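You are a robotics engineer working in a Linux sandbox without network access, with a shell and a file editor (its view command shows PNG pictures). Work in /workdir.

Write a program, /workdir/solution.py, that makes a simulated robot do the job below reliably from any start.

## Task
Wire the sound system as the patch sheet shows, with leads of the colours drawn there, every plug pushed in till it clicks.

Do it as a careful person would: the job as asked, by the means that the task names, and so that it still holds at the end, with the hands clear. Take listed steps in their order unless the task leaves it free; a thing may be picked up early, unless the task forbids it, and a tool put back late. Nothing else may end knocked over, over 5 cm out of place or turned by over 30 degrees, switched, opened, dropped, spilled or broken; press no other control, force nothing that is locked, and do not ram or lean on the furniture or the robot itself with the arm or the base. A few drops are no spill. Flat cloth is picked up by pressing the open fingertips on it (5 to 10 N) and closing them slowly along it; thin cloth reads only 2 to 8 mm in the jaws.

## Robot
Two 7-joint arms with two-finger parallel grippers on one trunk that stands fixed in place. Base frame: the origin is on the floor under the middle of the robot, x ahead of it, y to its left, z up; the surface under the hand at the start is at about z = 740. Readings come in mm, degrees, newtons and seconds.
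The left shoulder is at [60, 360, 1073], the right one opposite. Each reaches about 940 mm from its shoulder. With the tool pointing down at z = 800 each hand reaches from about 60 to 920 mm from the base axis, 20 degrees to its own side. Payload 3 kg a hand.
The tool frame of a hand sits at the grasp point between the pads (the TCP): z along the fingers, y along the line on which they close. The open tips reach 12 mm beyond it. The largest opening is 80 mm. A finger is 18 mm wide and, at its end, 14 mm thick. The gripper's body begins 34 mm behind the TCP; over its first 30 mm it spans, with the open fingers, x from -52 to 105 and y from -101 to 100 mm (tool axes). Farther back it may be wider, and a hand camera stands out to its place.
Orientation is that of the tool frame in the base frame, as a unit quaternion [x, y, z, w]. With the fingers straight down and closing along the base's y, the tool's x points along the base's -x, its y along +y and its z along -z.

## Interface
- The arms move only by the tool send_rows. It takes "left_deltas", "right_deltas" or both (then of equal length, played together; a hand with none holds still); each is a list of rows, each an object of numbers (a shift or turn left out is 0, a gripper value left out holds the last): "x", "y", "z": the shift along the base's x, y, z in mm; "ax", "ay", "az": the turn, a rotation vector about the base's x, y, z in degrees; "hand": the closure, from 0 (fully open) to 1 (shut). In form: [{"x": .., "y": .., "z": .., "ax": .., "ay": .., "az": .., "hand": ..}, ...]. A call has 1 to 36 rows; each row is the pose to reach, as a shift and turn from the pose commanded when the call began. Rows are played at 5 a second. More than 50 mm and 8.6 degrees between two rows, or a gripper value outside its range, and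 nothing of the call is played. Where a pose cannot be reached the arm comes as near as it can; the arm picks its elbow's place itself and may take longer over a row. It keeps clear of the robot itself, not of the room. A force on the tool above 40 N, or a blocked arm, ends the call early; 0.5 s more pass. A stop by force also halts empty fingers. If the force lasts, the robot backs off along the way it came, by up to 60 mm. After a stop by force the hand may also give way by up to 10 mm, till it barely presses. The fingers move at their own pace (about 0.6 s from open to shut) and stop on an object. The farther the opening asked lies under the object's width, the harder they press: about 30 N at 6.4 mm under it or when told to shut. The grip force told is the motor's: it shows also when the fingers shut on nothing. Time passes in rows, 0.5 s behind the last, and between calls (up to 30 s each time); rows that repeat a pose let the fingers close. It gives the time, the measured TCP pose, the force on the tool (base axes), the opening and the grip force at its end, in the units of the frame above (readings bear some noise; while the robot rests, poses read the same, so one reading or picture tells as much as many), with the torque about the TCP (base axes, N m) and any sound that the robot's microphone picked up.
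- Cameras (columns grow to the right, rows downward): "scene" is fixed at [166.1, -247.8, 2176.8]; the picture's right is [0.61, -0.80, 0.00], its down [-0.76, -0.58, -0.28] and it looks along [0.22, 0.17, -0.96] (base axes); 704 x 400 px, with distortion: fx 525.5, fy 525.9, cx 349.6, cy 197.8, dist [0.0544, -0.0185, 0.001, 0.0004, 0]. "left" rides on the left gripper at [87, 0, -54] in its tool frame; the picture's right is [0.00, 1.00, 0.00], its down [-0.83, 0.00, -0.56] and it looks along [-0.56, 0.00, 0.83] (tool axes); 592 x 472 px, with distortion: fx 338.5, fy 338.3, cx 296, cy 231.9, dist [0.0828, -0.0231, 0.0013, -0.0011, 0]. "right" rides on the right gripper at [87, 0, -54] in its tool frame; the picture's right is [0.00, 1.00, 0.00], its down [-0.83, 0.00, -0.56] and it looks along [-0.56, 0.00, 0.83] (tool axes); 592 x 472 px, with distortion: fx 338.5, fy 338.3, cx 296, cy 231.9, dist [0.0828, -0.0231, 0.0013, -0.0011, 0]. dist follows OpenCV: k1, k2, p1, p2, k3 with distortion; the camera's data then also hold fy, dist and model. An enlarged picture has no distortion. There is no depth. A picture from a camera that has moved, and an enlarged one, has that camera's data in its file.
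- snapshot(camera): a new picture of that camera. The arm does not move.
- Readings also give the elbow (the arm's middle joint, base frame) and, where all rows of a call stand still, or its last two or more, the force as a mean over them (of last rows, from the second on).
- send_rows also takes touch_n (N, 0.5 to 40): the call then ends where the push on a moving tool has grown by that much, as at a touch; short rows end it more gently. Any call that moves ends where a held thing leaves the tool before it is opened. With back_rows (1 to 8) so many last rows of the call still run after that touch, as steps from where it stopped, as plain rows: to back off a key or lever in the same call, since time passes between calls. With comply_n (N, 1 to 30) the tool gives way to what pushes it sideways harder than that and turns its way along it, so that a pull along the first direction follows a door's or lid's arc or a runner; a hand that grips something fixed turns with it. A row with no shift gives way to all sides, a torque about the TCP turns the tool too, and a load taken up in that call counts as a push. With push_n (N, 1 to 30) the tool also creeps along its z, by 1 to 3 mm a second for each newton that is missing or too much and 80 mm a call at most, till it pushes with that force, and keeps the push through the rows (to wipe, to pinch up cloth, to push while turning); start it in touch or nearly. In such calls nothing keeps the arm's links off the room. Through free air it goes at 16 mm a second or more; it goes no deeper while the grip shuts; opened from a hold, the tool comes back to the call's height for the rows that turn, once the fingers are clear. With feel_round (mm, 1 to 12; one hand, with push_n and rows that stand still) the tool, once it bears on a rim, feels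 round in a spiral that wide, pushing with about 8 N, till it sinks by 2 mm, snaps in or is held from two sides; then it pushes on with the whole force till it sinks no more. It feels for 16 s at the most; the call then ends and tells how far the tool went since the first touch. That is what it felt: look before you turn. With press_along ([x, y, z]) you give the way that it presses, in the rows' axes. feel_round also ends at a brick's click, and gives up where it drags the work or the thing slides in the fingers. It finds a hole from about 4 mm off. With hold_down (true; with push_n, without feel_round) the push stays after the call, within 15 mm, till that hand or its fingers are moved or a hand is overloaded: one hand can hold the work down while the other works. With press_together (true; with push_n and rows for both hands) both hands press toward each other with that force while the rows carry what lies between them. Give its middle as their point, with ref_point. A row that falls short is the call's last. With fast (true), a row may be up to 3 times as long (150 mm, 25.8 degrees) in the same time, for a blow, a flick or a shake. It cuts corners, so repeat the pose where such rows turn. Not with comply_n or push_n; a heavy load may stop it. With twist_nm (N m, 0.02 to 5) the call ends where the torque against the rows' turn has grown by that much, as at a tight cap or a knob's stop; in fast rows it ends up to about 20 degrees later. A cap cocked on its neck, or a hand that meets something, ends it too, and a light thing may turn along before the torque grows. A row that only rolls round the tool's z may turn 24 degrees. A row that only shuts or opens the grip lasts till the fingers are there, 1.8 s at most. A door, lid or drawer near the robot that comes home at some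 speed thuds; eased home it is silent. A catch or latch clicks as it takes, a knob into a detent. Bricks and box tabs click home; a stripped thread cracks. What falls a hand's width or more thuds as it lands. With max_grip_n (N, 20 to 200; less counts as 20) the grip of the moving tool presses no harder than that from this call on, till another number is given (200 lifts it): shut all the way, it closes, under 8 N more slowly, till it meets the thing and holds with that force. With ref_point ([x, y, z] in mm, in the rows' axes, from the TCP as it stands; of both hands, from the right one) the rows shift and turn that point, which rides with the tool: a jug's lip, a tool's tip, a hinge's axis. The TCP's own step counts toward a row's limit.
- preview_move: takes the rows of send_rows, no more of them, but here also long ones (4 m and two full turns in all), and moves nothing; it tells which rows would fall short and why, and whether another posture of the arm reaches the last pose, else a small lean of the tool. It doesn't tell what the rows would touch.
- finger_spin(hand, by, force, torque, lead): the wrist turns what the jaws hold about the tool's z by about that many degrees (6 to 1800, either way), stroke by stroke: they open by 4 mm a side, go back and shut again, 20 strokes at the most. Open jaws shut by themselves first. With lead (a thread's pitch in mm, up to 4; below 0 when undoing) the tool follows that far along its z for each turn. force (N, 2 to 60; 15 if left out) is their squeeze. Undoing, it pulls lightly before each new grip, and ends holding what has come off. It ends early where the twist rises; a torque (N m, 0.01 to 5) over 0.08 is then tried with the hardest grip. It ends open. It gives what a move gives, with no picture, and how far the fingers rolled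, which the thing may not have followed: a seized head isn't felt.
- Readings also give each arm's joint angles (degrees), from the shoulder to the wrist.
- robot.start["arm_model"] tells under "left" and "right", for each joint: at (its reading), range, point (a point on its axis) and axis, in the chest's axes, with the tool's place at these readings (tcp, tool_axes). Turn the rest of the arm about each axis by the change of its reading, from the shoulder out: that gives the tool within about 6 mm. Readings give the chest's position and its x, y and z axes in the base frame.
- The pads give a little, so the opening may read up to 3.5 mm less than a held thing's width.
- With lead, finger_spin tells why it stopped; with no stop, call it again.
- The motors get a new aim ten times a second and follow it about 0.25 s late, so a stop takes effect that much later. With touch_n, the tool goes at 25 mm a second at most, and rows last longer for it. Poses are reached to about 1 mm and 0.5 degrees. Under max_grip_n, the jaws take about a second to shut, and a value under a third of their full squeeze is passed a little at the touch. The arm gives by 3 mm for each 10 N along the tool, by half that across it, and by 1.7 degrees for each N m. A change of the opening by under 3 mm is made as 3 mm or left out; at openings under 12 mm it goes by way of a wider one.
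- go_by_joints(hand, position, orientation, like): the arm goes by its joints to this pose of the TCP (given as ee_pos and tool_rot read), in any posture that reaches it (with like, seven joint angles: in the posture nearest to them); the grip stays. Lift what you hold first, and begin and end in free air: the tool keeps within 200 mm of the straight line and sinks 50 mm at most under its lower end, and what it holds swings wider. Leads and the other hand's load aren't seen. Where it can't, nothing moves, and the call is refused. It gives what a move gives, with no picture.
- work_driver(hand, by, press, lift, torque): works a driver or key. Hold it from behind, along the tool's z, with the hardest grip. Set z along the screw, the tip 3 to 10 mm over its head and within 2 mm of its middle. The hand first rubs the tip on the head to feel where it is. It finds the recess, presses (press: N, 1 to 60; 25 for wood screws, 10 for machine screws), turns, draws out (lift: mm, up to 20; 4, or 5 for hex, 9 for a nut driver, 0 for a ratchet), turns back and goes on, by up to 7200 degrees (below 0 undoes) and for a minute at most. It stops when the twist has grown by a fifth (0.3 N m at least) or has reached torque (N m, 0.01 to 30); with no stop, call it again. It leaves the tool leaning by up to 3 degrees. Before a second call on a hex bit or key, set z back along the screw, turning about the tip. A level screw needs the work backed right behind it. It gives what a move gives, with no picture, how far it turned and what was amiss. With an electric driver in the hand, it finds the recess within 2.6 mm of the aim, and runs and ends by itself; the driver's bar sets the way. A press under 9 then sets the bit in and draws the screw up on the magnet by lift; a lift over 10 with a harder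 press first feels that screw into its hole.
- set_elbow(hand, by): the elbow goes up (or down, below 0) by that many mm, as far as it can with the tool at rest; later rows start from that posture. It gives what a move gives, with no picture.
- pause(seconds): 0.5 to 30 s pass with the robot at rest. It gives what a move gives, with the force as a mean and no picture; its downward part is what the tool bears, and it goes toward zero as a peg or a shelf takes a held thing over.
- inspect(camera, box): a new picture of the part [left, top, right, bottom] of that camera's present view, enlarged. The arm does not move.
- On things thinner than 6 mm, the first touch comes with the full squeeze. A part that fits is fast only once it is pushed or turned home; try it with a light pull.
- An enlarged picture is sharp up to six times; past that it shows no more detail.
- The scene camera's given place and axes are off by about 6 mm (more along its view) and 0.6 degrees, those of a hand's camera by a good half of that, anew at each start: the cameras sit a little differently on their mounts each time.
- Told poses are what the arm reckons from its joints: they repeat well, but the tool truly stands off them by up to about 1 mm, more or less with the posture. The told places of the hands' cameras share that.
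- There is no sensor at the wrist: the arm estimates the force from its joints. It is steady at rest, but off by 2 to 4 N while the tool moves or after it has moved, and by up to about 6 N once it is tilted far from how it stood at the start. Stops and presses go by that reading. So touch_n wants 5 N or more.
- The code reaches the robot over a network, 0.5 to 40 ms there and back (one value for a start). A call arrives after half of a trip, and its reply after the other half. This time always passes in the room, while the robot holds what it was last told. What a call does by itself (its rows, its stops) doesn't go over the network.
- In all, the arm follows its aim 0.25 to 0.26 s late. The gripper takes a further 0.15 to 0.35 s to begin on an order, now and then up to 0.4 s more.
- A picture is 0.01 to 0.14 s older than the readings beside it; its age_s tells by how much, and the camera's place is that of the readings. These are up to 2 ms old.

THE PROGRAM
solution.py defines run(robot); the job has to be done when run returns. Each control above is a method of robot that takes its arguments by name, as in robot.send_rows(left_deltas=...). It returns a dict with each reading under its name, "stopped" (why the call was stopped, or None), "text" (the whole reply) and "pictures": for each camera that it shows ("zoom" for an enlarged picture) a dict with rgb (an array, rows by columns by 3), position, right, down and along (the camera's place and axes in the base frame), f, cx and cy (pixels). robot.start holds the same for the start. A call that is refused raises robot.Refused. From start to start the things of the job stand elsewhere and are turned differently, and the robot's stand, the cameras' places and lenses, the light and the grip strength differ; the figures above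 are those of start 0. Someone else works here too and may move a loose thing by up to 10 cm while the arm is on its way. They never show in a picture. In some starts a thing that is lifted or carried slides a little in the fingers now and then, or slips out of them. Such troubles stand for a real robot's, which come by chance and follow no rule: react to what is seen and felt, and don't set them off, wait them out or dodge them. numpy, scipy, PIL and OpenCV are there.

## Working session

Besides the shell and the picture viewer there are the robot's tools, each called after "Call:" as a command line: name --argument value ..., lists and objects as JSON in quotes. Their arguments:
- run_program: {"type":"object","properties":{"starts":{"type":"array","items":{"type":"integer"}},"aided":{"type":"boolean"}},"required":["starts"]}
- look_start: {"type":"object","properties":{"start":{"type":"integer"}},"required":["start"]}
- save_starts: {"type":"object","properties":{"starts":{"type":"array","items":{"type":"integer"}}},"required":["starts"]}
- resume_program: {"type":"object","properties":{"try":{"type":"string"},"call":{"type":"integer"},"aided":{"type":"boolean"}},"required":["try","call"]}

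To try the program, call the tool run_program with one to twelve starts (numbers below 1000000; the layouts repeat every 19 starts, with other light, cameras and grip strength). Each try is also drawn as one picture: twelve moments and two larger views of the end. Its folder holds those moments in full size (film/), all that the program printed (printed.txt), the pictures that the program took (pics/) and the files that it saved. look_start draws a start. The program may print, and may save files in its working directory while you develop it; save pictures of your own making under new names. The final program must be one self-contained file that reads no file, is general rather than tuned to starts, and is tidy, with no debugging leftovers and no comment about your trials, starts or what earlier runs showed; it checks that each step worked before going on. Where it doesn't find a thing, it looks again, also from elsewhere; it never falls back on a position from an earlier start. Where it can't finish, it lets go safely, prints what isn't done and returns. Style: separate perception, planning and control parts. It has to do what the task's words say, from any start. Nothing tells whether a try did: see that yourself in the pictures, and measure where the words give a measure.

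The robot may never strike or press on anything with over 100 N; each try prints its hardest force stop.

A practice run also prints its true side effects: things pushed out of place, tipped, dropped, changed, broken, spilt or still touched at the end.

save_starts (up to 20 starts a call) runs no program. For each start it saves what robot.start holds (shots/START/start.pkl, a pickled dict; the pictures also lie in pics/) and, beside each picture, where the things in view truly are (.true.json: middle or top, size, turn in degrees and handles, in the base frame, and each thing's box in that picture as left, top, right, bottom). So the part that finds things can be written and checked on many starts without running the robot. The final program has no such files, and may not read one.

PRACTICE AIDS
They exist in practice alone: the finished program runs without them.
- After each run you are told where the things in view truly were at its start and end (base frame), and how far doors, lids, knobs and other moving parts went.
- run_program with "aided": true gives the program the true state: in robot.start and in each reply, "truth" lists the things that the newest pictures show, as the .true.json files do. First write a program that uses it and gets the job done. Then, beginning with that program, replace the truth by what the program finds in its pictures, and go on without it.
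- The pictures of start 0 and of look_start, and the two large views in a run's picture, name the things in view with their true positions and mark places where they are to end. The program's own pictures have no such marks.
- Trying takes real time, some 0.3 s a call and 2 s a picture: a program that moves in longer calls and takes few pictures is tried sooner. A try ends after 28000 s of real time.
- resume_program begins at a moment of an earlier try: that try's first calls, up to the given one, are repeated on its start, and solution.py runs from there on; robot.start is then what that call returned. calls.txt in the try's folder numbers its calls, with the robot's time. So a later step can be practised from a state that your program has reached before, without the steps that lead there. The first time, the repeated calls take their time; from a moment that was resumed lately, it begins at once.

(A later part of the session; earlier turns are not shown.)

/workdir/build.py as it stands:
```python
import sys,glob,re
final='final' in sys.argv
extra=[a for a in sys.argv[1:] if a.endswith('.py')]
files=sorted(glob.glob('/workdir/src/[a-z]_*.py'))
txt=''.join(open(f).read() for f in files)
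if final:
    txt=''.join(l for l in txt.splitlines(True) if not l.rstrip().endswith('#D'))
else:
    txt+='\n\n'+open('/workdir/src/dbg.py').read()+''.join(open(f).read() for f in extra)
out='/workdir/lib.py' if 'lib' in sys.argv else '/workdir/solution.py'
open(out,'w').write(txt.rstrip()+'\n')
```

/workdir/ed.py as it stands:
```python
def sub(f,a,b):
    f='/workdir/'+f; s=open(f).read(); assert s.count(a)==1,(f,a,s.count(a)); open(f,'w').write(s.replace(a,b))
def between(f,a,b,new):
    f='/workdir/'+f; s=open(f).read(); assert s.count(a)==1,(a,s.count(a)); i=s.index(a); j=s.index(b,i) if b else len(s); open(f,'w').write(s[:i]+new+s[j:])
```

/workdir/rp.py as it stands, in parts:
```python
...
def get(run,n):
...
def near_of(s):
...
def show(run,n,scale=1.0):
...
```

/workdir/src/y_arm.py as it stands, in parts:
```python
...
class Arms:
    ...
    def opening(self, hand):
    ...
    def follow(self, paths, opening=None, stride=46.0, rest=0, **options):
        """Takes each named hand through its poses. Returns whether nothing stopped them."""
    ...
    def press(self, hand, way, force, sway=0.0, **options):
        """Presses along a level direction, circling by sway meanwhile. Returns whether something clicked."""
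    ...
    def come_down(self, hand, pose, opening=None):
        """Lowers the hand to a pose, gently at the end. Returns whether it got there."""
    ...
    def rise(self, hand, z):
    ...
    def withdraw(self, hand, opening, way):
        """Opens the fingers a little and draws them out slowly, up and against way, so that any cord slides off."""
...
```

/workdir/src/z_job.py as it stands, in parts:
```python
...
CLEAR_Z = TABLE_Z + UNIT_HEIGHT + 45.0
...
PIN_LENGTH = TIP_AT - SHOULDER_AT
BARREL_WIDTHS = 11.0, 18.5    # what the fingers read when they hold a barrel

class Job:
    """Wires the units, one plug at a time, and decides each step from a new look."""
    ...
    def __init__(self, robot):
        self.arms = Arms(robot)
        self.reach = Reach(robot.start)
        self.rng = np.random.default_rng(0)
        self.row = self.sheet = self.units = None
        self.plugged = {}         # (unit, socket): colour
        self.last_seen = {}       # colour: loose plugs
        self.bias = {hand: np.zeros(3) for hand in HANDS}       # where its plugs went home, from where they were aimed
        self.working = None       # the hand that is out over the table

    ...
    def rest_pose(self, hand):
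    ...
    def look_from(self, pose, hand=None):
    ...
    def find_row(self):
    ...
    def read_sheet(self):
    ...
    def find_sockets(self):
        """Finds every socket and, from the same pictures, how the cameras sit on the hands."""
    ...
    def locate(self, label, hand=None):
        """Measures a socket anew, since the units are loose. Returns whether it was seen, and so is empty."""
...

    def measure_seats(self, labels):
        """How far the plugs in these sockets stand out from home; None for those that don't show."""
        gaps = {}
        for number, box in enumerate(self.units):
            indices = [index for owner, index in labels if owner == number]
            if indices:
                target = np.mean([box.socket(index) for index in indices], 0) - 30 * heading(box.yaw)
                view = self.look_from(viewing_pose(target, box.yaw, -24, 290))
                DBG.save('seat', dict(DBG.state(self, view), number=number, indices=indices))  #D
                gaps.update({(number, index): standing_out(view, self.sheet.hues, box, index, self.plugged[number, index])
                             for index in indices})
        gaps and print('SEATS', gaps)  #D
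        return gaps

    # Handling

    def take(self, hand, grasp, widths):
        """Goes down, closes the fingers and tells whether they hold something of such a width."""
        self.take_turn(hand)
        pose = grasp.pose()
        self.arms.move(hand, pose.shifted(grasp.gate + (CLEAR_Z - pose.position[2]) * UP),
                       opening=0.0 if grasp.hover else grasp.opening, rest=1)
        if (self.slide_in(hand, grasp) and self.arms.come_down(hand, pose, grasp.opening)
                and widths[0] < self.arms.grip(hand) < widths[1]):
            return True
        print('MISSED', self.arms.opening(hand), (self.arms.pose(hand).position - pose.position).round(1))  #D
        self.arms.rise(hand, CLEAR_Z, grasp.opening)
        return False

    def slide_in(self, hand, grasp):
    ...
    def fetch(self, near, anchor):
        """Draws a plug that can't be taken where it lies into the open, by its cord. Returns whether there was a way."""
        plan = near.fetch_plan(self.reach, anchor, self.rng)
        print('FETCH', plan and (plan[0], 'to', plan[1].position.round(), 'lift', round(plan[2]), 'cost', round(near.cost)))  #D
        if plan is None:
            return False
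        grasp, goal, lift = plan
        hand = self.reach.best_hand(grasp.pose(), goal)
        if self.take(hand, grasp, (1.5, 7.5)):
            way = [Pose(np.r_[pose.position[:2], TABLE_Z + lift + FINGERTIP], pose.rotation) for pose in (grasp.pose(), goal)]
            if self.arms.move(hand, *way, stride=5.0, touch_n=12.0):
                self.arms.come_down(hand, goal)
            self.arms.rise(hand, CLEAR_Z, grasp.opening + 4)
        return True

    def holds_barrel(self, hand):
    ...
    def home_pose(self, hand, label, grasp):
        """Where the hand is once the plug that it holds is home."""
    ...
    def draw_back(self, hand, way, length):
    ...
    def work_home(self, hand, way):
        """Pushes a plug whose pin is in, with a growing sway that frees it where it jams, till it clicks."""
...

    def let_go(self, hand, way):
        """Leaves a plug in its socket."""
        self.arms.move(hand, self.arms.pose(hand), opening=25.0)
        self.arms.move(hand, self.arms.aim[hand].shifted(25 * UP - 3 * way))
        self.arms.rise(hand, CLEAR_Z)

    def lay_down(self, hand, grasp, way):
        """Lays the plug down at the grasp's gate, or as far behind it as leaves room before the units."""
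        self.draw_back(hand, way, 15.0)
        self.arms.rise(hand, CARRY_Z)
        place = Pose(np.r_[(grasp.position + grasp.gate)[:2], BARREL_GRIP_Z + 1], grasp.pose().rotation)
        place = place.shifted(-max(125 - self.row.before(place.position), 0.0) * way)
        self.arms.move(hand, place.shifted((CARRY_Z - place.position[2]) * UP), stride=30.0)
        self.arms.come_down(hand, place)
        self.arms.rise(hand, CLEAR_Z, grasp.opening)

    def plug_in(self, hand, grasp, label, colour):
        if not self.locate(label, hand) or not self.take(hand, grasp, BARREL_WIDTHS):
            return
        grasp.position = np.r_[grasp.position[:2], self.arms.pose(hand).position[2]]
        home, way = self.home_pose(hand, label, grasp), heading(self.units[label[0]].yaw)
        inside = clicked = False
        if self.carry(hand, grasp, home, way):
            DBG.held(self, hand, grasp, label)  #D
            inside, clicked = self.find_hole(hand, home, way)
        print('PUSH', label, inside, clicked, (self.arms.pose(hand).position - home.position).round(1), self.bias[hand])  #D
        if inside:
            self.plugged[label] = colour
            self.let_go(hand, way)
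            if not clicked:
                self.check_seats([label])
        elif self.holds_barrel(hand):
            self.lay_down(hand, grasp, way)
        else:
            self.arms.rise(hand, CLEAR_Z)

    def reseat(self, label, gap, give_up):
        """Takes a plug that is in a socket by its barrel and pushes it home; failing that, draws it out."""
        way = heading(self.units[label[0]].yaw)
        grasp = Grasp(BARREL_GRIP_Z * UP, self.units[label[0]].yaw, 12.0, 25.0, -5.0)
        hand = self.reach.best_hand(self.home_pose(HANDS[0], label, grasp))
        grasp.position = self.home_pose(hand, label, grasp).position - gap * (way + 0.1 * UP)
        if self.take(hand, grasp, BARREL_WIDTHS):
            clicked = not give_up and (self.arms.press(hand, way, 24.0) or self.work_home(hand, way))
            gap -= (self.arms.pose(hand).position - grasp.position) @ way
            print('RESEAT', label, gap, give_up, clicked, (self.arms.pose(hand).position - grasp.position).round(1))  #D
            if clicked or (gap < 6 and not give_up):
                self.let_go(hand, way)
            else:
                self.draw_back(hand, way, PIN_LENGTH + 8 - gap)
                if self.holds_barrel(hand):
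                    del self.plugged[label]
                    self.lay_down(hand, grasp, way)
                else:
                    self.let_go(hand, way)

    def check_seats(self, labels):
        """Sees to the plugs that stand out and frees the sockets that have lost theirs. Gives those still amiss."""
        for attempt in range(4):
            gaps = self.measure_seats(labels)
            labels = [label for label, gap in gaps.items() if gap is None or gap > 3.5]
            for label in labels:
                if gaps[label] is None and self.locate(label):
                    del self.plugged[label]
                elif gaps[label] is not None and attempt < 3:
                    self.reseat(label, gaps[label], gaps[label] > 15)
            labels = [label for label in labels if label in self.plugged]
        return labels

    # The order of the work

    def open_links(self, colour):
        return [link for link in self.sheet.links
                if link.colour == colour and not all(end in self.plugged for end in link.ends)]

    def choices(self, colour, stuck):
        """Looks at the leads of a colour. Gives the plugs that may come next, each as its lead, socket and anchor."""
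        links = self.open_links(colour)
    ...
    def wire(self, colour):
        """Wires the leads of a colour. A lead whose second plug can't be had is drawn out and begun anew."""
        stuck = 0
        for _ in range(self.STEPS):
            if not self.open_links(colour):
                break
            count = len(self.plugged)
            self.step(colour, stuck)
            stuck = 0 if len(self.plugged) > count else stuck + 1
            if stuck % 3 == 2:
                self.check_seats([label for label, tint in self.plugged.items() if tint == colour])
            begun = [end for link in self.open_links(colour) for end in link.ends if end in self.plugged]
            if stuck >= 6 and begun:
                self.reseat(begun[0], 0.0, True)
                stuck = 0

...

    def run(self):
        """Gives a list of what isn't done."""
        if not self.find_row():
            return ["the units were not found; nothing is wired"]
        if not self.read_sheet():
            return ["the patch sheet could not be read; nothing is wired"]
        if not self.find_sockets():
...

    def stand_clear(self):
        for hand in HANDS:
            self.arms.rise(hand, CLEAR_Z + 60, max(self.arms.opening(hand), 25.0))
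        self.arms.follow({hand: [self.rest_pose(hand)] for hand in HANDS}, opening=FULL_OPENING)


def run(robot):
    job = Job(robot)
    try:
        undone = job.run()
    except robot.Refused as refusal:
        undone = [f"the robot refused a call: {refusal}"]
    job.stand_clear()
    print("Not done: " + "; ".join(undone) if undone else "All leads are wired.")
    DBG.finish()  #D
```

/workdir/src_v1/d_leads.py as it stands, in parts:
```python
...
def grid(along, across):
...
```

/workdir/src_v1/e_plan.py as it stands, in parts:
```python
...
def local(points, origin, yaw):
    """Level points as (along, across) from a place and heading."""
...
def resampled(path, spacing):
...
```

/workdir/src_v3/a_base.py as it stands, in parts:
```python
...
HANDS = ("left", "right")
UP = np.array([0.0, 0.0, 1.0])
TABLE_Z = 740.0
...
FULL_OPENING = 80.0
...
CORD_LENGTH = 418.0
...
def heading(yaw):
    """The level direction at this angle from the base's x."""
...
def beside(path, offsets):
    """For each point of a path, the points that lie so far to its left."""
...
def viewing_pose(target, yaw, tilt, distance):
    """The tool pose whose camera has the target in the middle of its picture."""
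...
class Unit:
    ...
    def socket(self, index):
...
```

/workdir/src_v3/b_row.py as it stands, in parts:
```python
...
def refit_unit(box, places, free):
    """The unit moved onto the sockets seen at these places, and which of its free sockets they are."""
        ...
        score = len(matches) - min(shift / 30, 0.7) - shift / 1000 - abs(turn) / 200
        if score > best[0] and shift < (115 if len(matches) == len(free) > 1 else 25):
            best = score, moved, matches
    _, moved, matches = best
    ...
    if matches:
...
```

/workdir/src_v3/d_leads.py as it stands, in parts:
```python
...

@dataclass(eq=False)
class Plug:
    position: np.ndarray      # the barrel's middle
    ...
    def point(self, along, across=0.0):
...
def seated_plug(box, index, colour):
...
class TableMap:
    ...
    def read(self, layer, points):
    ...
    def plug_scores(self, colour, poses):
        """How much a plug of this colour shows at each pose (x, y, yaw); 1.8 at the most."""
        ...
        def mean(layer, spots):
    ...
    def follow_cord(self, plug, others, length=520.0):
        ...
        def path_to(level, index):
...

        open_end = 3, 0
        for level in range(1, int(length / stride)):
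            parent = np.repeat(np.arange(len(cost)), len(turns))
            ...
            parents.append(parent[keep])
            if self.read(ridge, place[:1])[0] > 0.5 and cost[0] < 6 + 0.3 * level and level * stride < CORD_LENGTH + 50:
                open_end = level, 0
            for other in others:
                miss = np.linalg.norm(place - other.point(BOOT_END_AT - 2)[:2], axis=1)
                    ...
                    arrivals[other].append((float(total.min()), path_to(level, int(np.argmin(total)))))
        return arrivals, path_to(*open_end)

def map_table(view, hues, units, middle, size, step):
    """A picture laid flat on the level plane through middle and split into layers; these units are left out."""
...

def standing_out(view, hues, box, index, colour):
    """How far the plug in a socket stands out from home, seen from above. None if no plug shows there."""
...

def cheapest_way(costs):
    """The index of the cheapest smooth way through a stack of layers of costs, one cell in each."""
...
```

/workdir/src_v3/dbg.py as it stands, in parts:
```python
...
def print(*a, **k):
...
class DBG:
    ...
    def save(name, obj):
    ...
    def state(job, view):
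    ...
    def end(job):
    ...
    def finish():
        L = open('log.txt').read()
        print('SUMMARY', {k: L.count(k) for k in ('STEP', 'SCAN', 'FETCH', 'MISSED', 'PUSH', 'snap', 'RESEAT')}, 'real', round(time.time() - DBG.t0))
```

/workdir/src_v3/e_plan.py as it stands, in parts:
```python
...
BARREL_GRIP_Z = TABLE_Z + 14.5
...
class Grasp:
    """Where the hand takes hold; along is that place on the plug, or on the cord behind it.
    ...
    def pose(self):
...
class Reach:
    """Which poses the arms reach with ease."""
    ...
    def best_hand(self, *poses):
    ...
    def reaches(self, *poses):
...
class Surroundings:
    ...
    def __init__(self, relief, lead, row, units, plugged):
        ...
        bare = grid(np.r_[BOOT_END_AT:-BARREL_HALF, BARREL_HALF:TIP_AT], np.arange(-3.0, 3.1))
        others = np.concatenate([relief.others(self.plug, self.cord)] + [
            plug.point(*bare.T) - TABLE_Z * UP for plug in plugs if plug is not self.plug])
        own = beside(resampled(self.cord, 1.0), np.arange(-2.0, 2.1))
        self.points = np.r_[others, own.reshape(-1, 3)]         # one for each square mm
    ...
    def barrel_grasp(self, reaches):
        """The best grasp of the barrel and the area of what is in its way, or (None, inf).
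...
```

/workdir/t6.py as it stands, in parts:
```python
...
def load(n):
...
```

View /workdir/v/m.png

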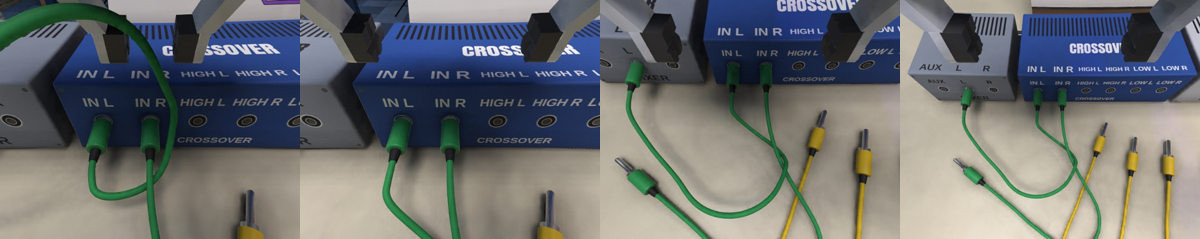

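```bash
cd /workdir && cat > e2.py <<'E'
from ed import *
# single-ring refit keeps the yaw
sub('src/b_row.py','''        if score > best[0] and shift < (115 if len(matches) == len(free) > 1 else 25):
''','''        if score > best[0] and (len(matches) > 1 or turn == 0) and shift < (115 if len(matches) == len(free) > 1 else 25):
''')
# short open paths
sub('src/d_leads.py','''            if self.read(ridge, place[:1])[0] > 0.5 and cost[0] < 6 + 0.3 * level and level * stride < CORD_LENGTH + 50:
                open_end = level, 0
''','''            if self.read(ridge, place[:1])[0] > 0.5 and cost[0] < 6 + 0.3 * level and level * stride < CORD_LENGTH + 50:
                open_end = max(level, open_end)
''')
sub('src/d_leads.py','        open_end = 3, 0\n','        open_end = 12\n')
sub('src/d_leads.py','path_to(*open_end)','path_to(open_end, 0)')
between('src/d_leads.py','def standing_out(','def cheapest_way','''def seat_shift(view, hues, box, index, colour):
    """How far the plug in a socket is from where it should be, seen from above. None if no plug shows there."""
    home = seated_plug(box, index, colour)
    table = map_table(view, hues, [], home.point(-10), (180, 150), 0.5)
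    places = home.point(*grid(np.arange(-26.0, 22.1, 0.5), np.arange(-12.0, 12.1)).T)
    scores = table.plug_scores(colour, np.c_[places[:, :2], np.full(len(places), box.yaw)])
    print('   seat', index, places[np.argmax(scores)] - home.position, scores.max().round(2))  #D
    return np.median(places[scores > scores.max() - 0.01], 0) - home.position if scores.max() > 0.7 else None


''')
# cords hidden over the barrel
sub('src/e_plan.py','''        others = np.concatenate([relief.others(self.plug, self.cord)] + [
            plug.point(*bare.T) - TABLE_Z * UP for plug in plugs if plug is not self.plug])
''','''        others = relief.others(self.plug, self.cord)
        others = np.concatenate([others, over_barrel(self.plug, others)] + [
            plug.point(*bare.T) - TABLE_Z * UP for plug in plugs if plug is not self.plug])
''')
sub('src/d_leads.py','''@dataclass(eq=False)
class Lead:''','''def over_barrel(plug, others):
    """The stretch of a cord that shows at both ends of a barrel, but not against the barrel's like colour."""
    along, across = local(others, plug.position, plug.yaw)
    ends = [others[(side * along > 12) & (side * along < 32) & (np.abs(across) < 13) & (others[:, 2] > 9)]
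            for side in (-1, 1)]
    if min(map(len, ends)) < 20:
        return others[:0]
    return beside(resampled(np.array([np.median(end, 0) for end in ends]), 1.0), np.arange(-2.0, 2.1)).reshape(-1, 3)


@dataclass(eq=False)
class Lead:''')
J='src/z_job.py'
sub(J,'''        self.last_seen = {} ''','''        self.unclicked = set()    # the sockets whose plugs are in but haven't clicked
        self.last_seen = {} ''')
between(J,'    def measure_seats(','    # Handling','''    def measure_seats(self, labels):
        """How far the plugs in these sockets are from where they should be; None for those that don't show."""
        shifts = {}
        for number, box in enumerate(self.units):
            indices = [index for owner, index in labels if owner == number]
            if indices:
                target = np.mean([box.socket(index) for index in indices], 0) - 30 * heading(box.yaw)
                view = self.look_from(viewing_pose(target, box.yaw, -24, 290))
                DBG.save('seat', dict(DBG.state(self, view), number=number, indices=indices))  #D
                shifts.update({(number, index): seat_shift(view, self.sheet.hues, box, index, self.plugged[number, index])
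                               for index in indices})
        shifts and print('SEATS', {k: v if v is None else v[:2].round(1).tolist() for k, v in shifts.items()})  #D
        return shifts

    def track_unit(self, number):
        """Fits a unit, which a push may have moved, to the plugs that have clicked in it."""
        box = self.units[number]
        shifts = self.measure_seats([label for label in self.plugged if label[0] == number and label not in self.unclicked])
        places = {index: box.socket(index) + shift for (_, index), shift in shifts.items() if shift is not None}
        self.units[number], _ = refit_unit(box, list(places.values()), list(places))
        print('TRACK', number, self.units[number].middle - box.middle, self.units[number].yaw - box.yaw)  #D

''')
sub(J,'''        self.arms.rise(hand, CLEAR_Z, grasp.opening)
        return False
''','''        self.let_go(hand, grasp.opening)
        return False

    def let_go(self, hand, opening):
        self.arms.withdraw(hand, opening, heading(self.row.yaw))
''')
sub(J,'self.arms.rise(hand, CLEAR_Z, grasp.opening + 4)','self.let_go(hand, grasp.opening + 4)')
between(J,'    def let_go(self, hand, way):','    def lay_down','')
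sub(J,'''        self.arms.come_down(hand, place)
        self.arms.rise(hand, CLEAR_Z, grasp.opening)
''','''        self.arms.come_down(hand, place)
        self.let_go(hand, grasp.opening)
''')
between(J,'''        if inside:
            self.plugged[label] = colour''','    # The order of the work','''        if inside:
            self.plugged[label] = colour
            moved = np.linalg.norm(self.arms.pose(hand).position - home.position) > 6.0
            self.let_go(hand, SEATED_OPENING)
            if not clicked:
                self.unclicked.add(label)
                self.check_seats([label])
            elif moved:
                self.track_unit(label[0])
        elif self.holds_barrel(hand):
            self.lay_down(hand, grasp, way)
        else:
            self.let_go(hand, SEATED_OPENING)

    def free_socket(self, label):
        del self.plugged[label]
        self.unclicked.discard(label)

    def reseat(self, label, shift, give_up):
        """Takes a plug that is in a socket by its barrel and pushes it home; failing that, draws it out."""
        way = heading(self.units[label[0]].yaw)
        gap = -shift @ way
        grasp = Grasp(BARREL_GRIP_Z * UP, self.units[label[0]].yaw, 12.0, SEATED_OPENING, -5.0)
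        hand = self.reach.best_hand(self.home_pose(HANDS[0], label, grasp))
        grasp.position = self.home_pose(hand, label, grasp).position + shift - 0.1 * max(gap, 0.0) * UP
        if not self.take(hand, grasp, BARREL_WIDTHS):
            return
        clicked = not give_up and (self.arms.press(hand, way, 24.0) or self.work_home(hand, way))
        gap -= (self.arms.pose(hand).position - grasp.position) @ way
        print('RESEAT', label, gap, give_up, clicked, (self.arms.pose(hand).position - grasp.position).round(1))  #D
        if clicked:
            self.unclicked.discard(label)
        elif give_up or gap > 6 or label in self.unclicked:
            self.draw_back(hand, way, PIN_LENGTH + 8 - max(gap, 0.0))
            if self.holds_barrel(hand):
                self.free_socket(label)
                return self.lay_down(hand, grasp, way)
            self.unclicked.add(label)
        self.let_go(hand, SEATED_OPENING)

    def check_seats(self, labels):
        """Sees to the plugs that aren't home and frees the sockets that have lost theirs. Gives those still amiss."""
        for attempt in range(4):
            amiss = []
            for label, shift in self.measure_seats(labels).items():
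                gap = None if shift is None else -shift @ heading(self.units[label[0]].yaw)
                if gap is not None and gap < 3.5 and label not in self.unclicked:
                    continue
                if (gap is None or attempt) and self.locate(label):
                    self.free_socket(label)
                elif gap is not None and attempt < 3:
                    self.reseat(label, shift, gap > 15)
                amiss.append(label)
            labels = [label for label in amiss if label in self.plugged]
        return labels

''')
sub(J,'self.reseat(begun[0], 0.0, True)','self.reseat(begun[0], np.zeros(3), True)')
sub(J,'''BARREL_WIDTHS =''','''SEATED_OPENING = 25.0         # clears a barrel, and fits between its neighbours
BARREL_WIDTHS =''')
between(J,'    def stand_clear(self):','    DBG.finish','''    def stand_clear(self):
        for hand in HANDS:
            if self.arms.pose(hand).position[2] < CLEAR_Z + 20:
                self.let_go(hand, max(self.arms.opening(hand), SEATED_OPENING))
        self.arms.follow({hand: [self.rest_pose(hand)] for hand in HANDS}, opening=FULL_OPENING)


def run(robot):
    job = Job(robot)
    try:
        try:
            undone = job.run()
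        except (robot.Refused, ArithmeticError, LookupError, ValueError, cv2.error) as error:
            undone = [f"the work broke off ({error!r})"] + job.faults([])
            import traceback; print('TRACEBACK', traceback.format_exc())  #D
        job.stand_clear()
    except Snagged as snag:
        undone = [f"{snag}, which stays where it is"] + job.faults([])
    print("Not done: " + "; ".join(undone) if undone else "All leads are wired.")
''')
between(J,'    def run(self):','    def stand_clear','''    def faults(self, unsure):
        """What isn't done, in words; unsure are the sockets whose plugs didn't show to be home."""
        if self.sheet is None:
            return ["nothing is wired"]
        faults = {end: "has no plug" for link in self.sheet.links for end in link.ends if end not in self.plugged}
        faults.update({label: "may not have its plug home" for label in [*unsure, *self.unclicked]})
        return [f"socket {index + 1} of unit {number + 1} {fault}" for (number, index), fault in sorted(faults.items())]

    def run(self):
        """Gives a list of what isn't done."""
        if not self.find_row():
            return ["the units were not found, so nothing is wired"]
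        if not self.read_sheet():
            return ["the patch sheet could not be read, so nothing is wired"]
        if not self.find_sockets():
            return ["the sockets were not found, so nothing is wired"]
        for _ in range(self.ROUNDS):
            for colour in sorted(range(len(self.sheet.hues)), key=self.span):
                self.wire(colour)
            unsure = self.check_seats(list(self.plugged))
            if not self.faults([]):
                break
        DBG.end(self)  #D
        return self.faults(unsure)

''')
sub('src/dbg.py',"'snap', 'RESEAT')","'snap', 'RESEAT', 'SNAG', 'TRACK', 'pop', 'thud')")
E
python3 e2.py && grep -n "rise(" src/z_job.py && python3 build.py lib && python3 - <<'E'
from rp import *
import glob
s=get('013_start101',8); near=near_of(s)
reach=Reach(pickle.load(open("/workdir/shots/6/start.pkl",'rb')))
print(near.barrel_grasp(lambda g:reach.reaches(g.pose())))
for f in sorted(glob.glob('runs/013_start98/d*_seat.pkl'))[:5]+sorted(glob.glob('runs/013_start102/d*_seat.pkl'))[:1]:
    t=get(None,f); print(t.number,[(i,seat_shift(t.view,t.hues,t.units[t.number],i,t.plugged[t.number,i])) for i in t.indices])
E
```

```text
43:                self.arms.rise(other, CLEAR_Z + 60)
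280:        self.arms.rise(hand, CARRY_Z)
(Grasp(position=array([410.49, 149.54, 754.5 ]), yaw=-11.0, tilt=12, opening=28, along=2, hover=18.0, gate=array([-15.21, -15.38,  -0.  ])), np.int64(101))
   seat 2 [1. 1. 0.] 1.63
   seat 1 [0. 1. 0.] 1.56
0 [(2, array([0.75, 1.  , 0.  ])), (1, array([0.5, 1. , 0. ]))]
   seat 1 [ 0.5 -0.   0. ] 1.59
   seat 0 [1.5 1.  0. ] 1.52
   seat 3 [0.5 1.  0. ] 1.6
   seat 2 [1. 1. 0.] 1.57
   seat 4 [ 1.5 -1.   0. ] 1.57
   seat 5 [ 1.5 -1.   0. ] 1.6
1 [(1, array([0.5, 0. , 0. ])), (0, array([1.25, 0.5 , 0.  ])), (3, array([0.75, 1.  , 0.  ])), (2, array([ 1.25, -0.  ,  0.  ])), (4, array([ 1.5, -0.5,  0. ])), (5, array([ 1., -1.,  0.]))]
   seat 1 [0.5 1.  0. ] 1.59
   seat 0 [0. 1. 0.] 1.48
2 [(1, array([1., 1., 0.])), (0, array([-0.25,  1.  ,  0.  ]))]
   seat 1 [13.13 -7.68  0.  ] 1.37
   seat 2 [17.17 -6.88  0.  ] 1.49
3 [(1, array([13.38, -7.69,  0.  ])), (2, array([17.4, -7.4,  0. ]))]
   seat 1 [12.46 -8.11  0.  ] 0.9
   seat 2 [20.47 -9.    0.  ] 0.6
3 [(1, array([12.21, -8.05,  0.  ])), (2, None)]
   seat 3 [-1.5 -0.   0. ] 1.51
1 [(3, array([-1.75, -0.  ,  0.  ]))]
```

```bash
cd /workdir && cat > e3.py <<'E'
from ed import *
J='src/z_job.py'
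sub(J,'''        """Takes a plug that is in a socket by its barrel and pushes it home; failing that, draws it out."""
''','''        """Grips a plug that is in a socket and pushes it home, or else draws it out. Returns whether it was there."""
''')
sub(J,'''        if not self.take(hand, grasp, BARREL_WIDTHS):
            return
        clicked = not give_up''','''        if not self.take(hand, grasp, BARREL_WIDTHS):
            return False
        clicked = not give_up''')
sub(J,'''                return self.lay_down(hand, grasp, way)
            self.unclicked.add(label)
        self.let_go(hand, SEATED_OPENING)
''','''                self.lay_down(hand, grasp, way)
                return True
            self.unclicked.add(label)
        self.let_go(hand, SEATED_OPENING)
        return True
''')
sub(J,'''                if (gap is None or attempt) and self.locate(label):
                    self.free_socket(label)
                elif gap is not None and attempt < 3:
                    self.reseat(label, shift, gap > 15)
                amiss.append(label)
''','''                amiss.append(label)
                there = gap is not None and (attempt == 3 or self.reseat(label, shift, gap > 15))
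                if not there and self.locate(label):
                    self.free_socket(label)
''')
E
python3 e3.py && python3 build.py lib && cat > t9.py <<'E'
from rp import *
import glob, lib
from multiprocessing import Pool
def f(fn):
    s=get(None,fn); near=near_of(s)
    o=s.relief.others(near.plug,near.cord); b=over_barrel(near.plug,o)
    if not len(b): return None
    reach=Reach(pickle.load(open(f"/workdir/shots/{int(s.f.split('start')[1].split('/')[0])%19}/start.pkl",'rb')))
    a1=near.barrel_grasp(lambda g:reach.reaches(g.pose()))[1]
    keep=lib.over_barrel; lib.over_barrel=lambda p,o:o[:0]
    a0=near_of(s).barrel_grasp(lambda g:reach.reaches(g.pose()))[1]; lib.over_barrel=keep
    return fn.split('runs/')[1],round(float(b[:,2].mean())),float(a0),float(a1)
fs=[f_ for r in ('012','013') for f_ in sorted(glob.glob(f'/workdir/runs/{r}_*/d*_close.pkl')) if not ('start101' in f_ and int(f_.split('/d')[-1][:3])>9)]
print(len(fs))
with Pool(8) as p:
    for r in p.map(f,fs):
        if r: print(r)
E
nproc; OMP_NUM_THREADS=1 timeout 550 python3 t9.py
```

```text
2
328
('012_start10/d020_close.pkl', 24, 0.0, 4.0)
('012_start11/d023_close.pkl', 43, inf, inf)
('012_start11/d025_close.pkl', 44, inf, inf)
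('012_start11/d029_close.pkl', 44, inf, inf)
('012_start11/d031_close.pkl', 44, inf, inf)
('012_start11/d033_close.pkl', 44, inf, inf)
('012_start11/d037_close.pkl', 43, inf, inf)
('012_start13/d042_close.pkl', 30, 3.0, 3.0)
('012_start14/d022_close.pkl', 27, 3.0, 3.0)
('012_start17/d042_close.pkl', 23, inf, inf)
('012_start9/d020_close.pkl', 26, 1.0, 0.0)
('013_start101/d008_close.pkl', 19, 0.0, 101.0)
('013_start104/d020_close.pkl', 28, 0.0, 0.0)
('013_start96/d020_close.pkl', 29, 3.0, 3.0)
('013_start98/d017_close.pkl', 28, 30.0, 30.0)
('013_start98/d025_close.pkl', 22, 0.0, 23.0)
('013_start98/d031_close.pkl', 39, 0.0, 0.0)
('013_start99/d050_close.pkl', 41, 6.0, 14.0)
```

```bash
cd /workdir && python3 build.py && python3 -m py_compile solution.py && python3 -m pyflakes solution.py 2>&1 | head
```

```text
python3.13: No module named pyflakes
```

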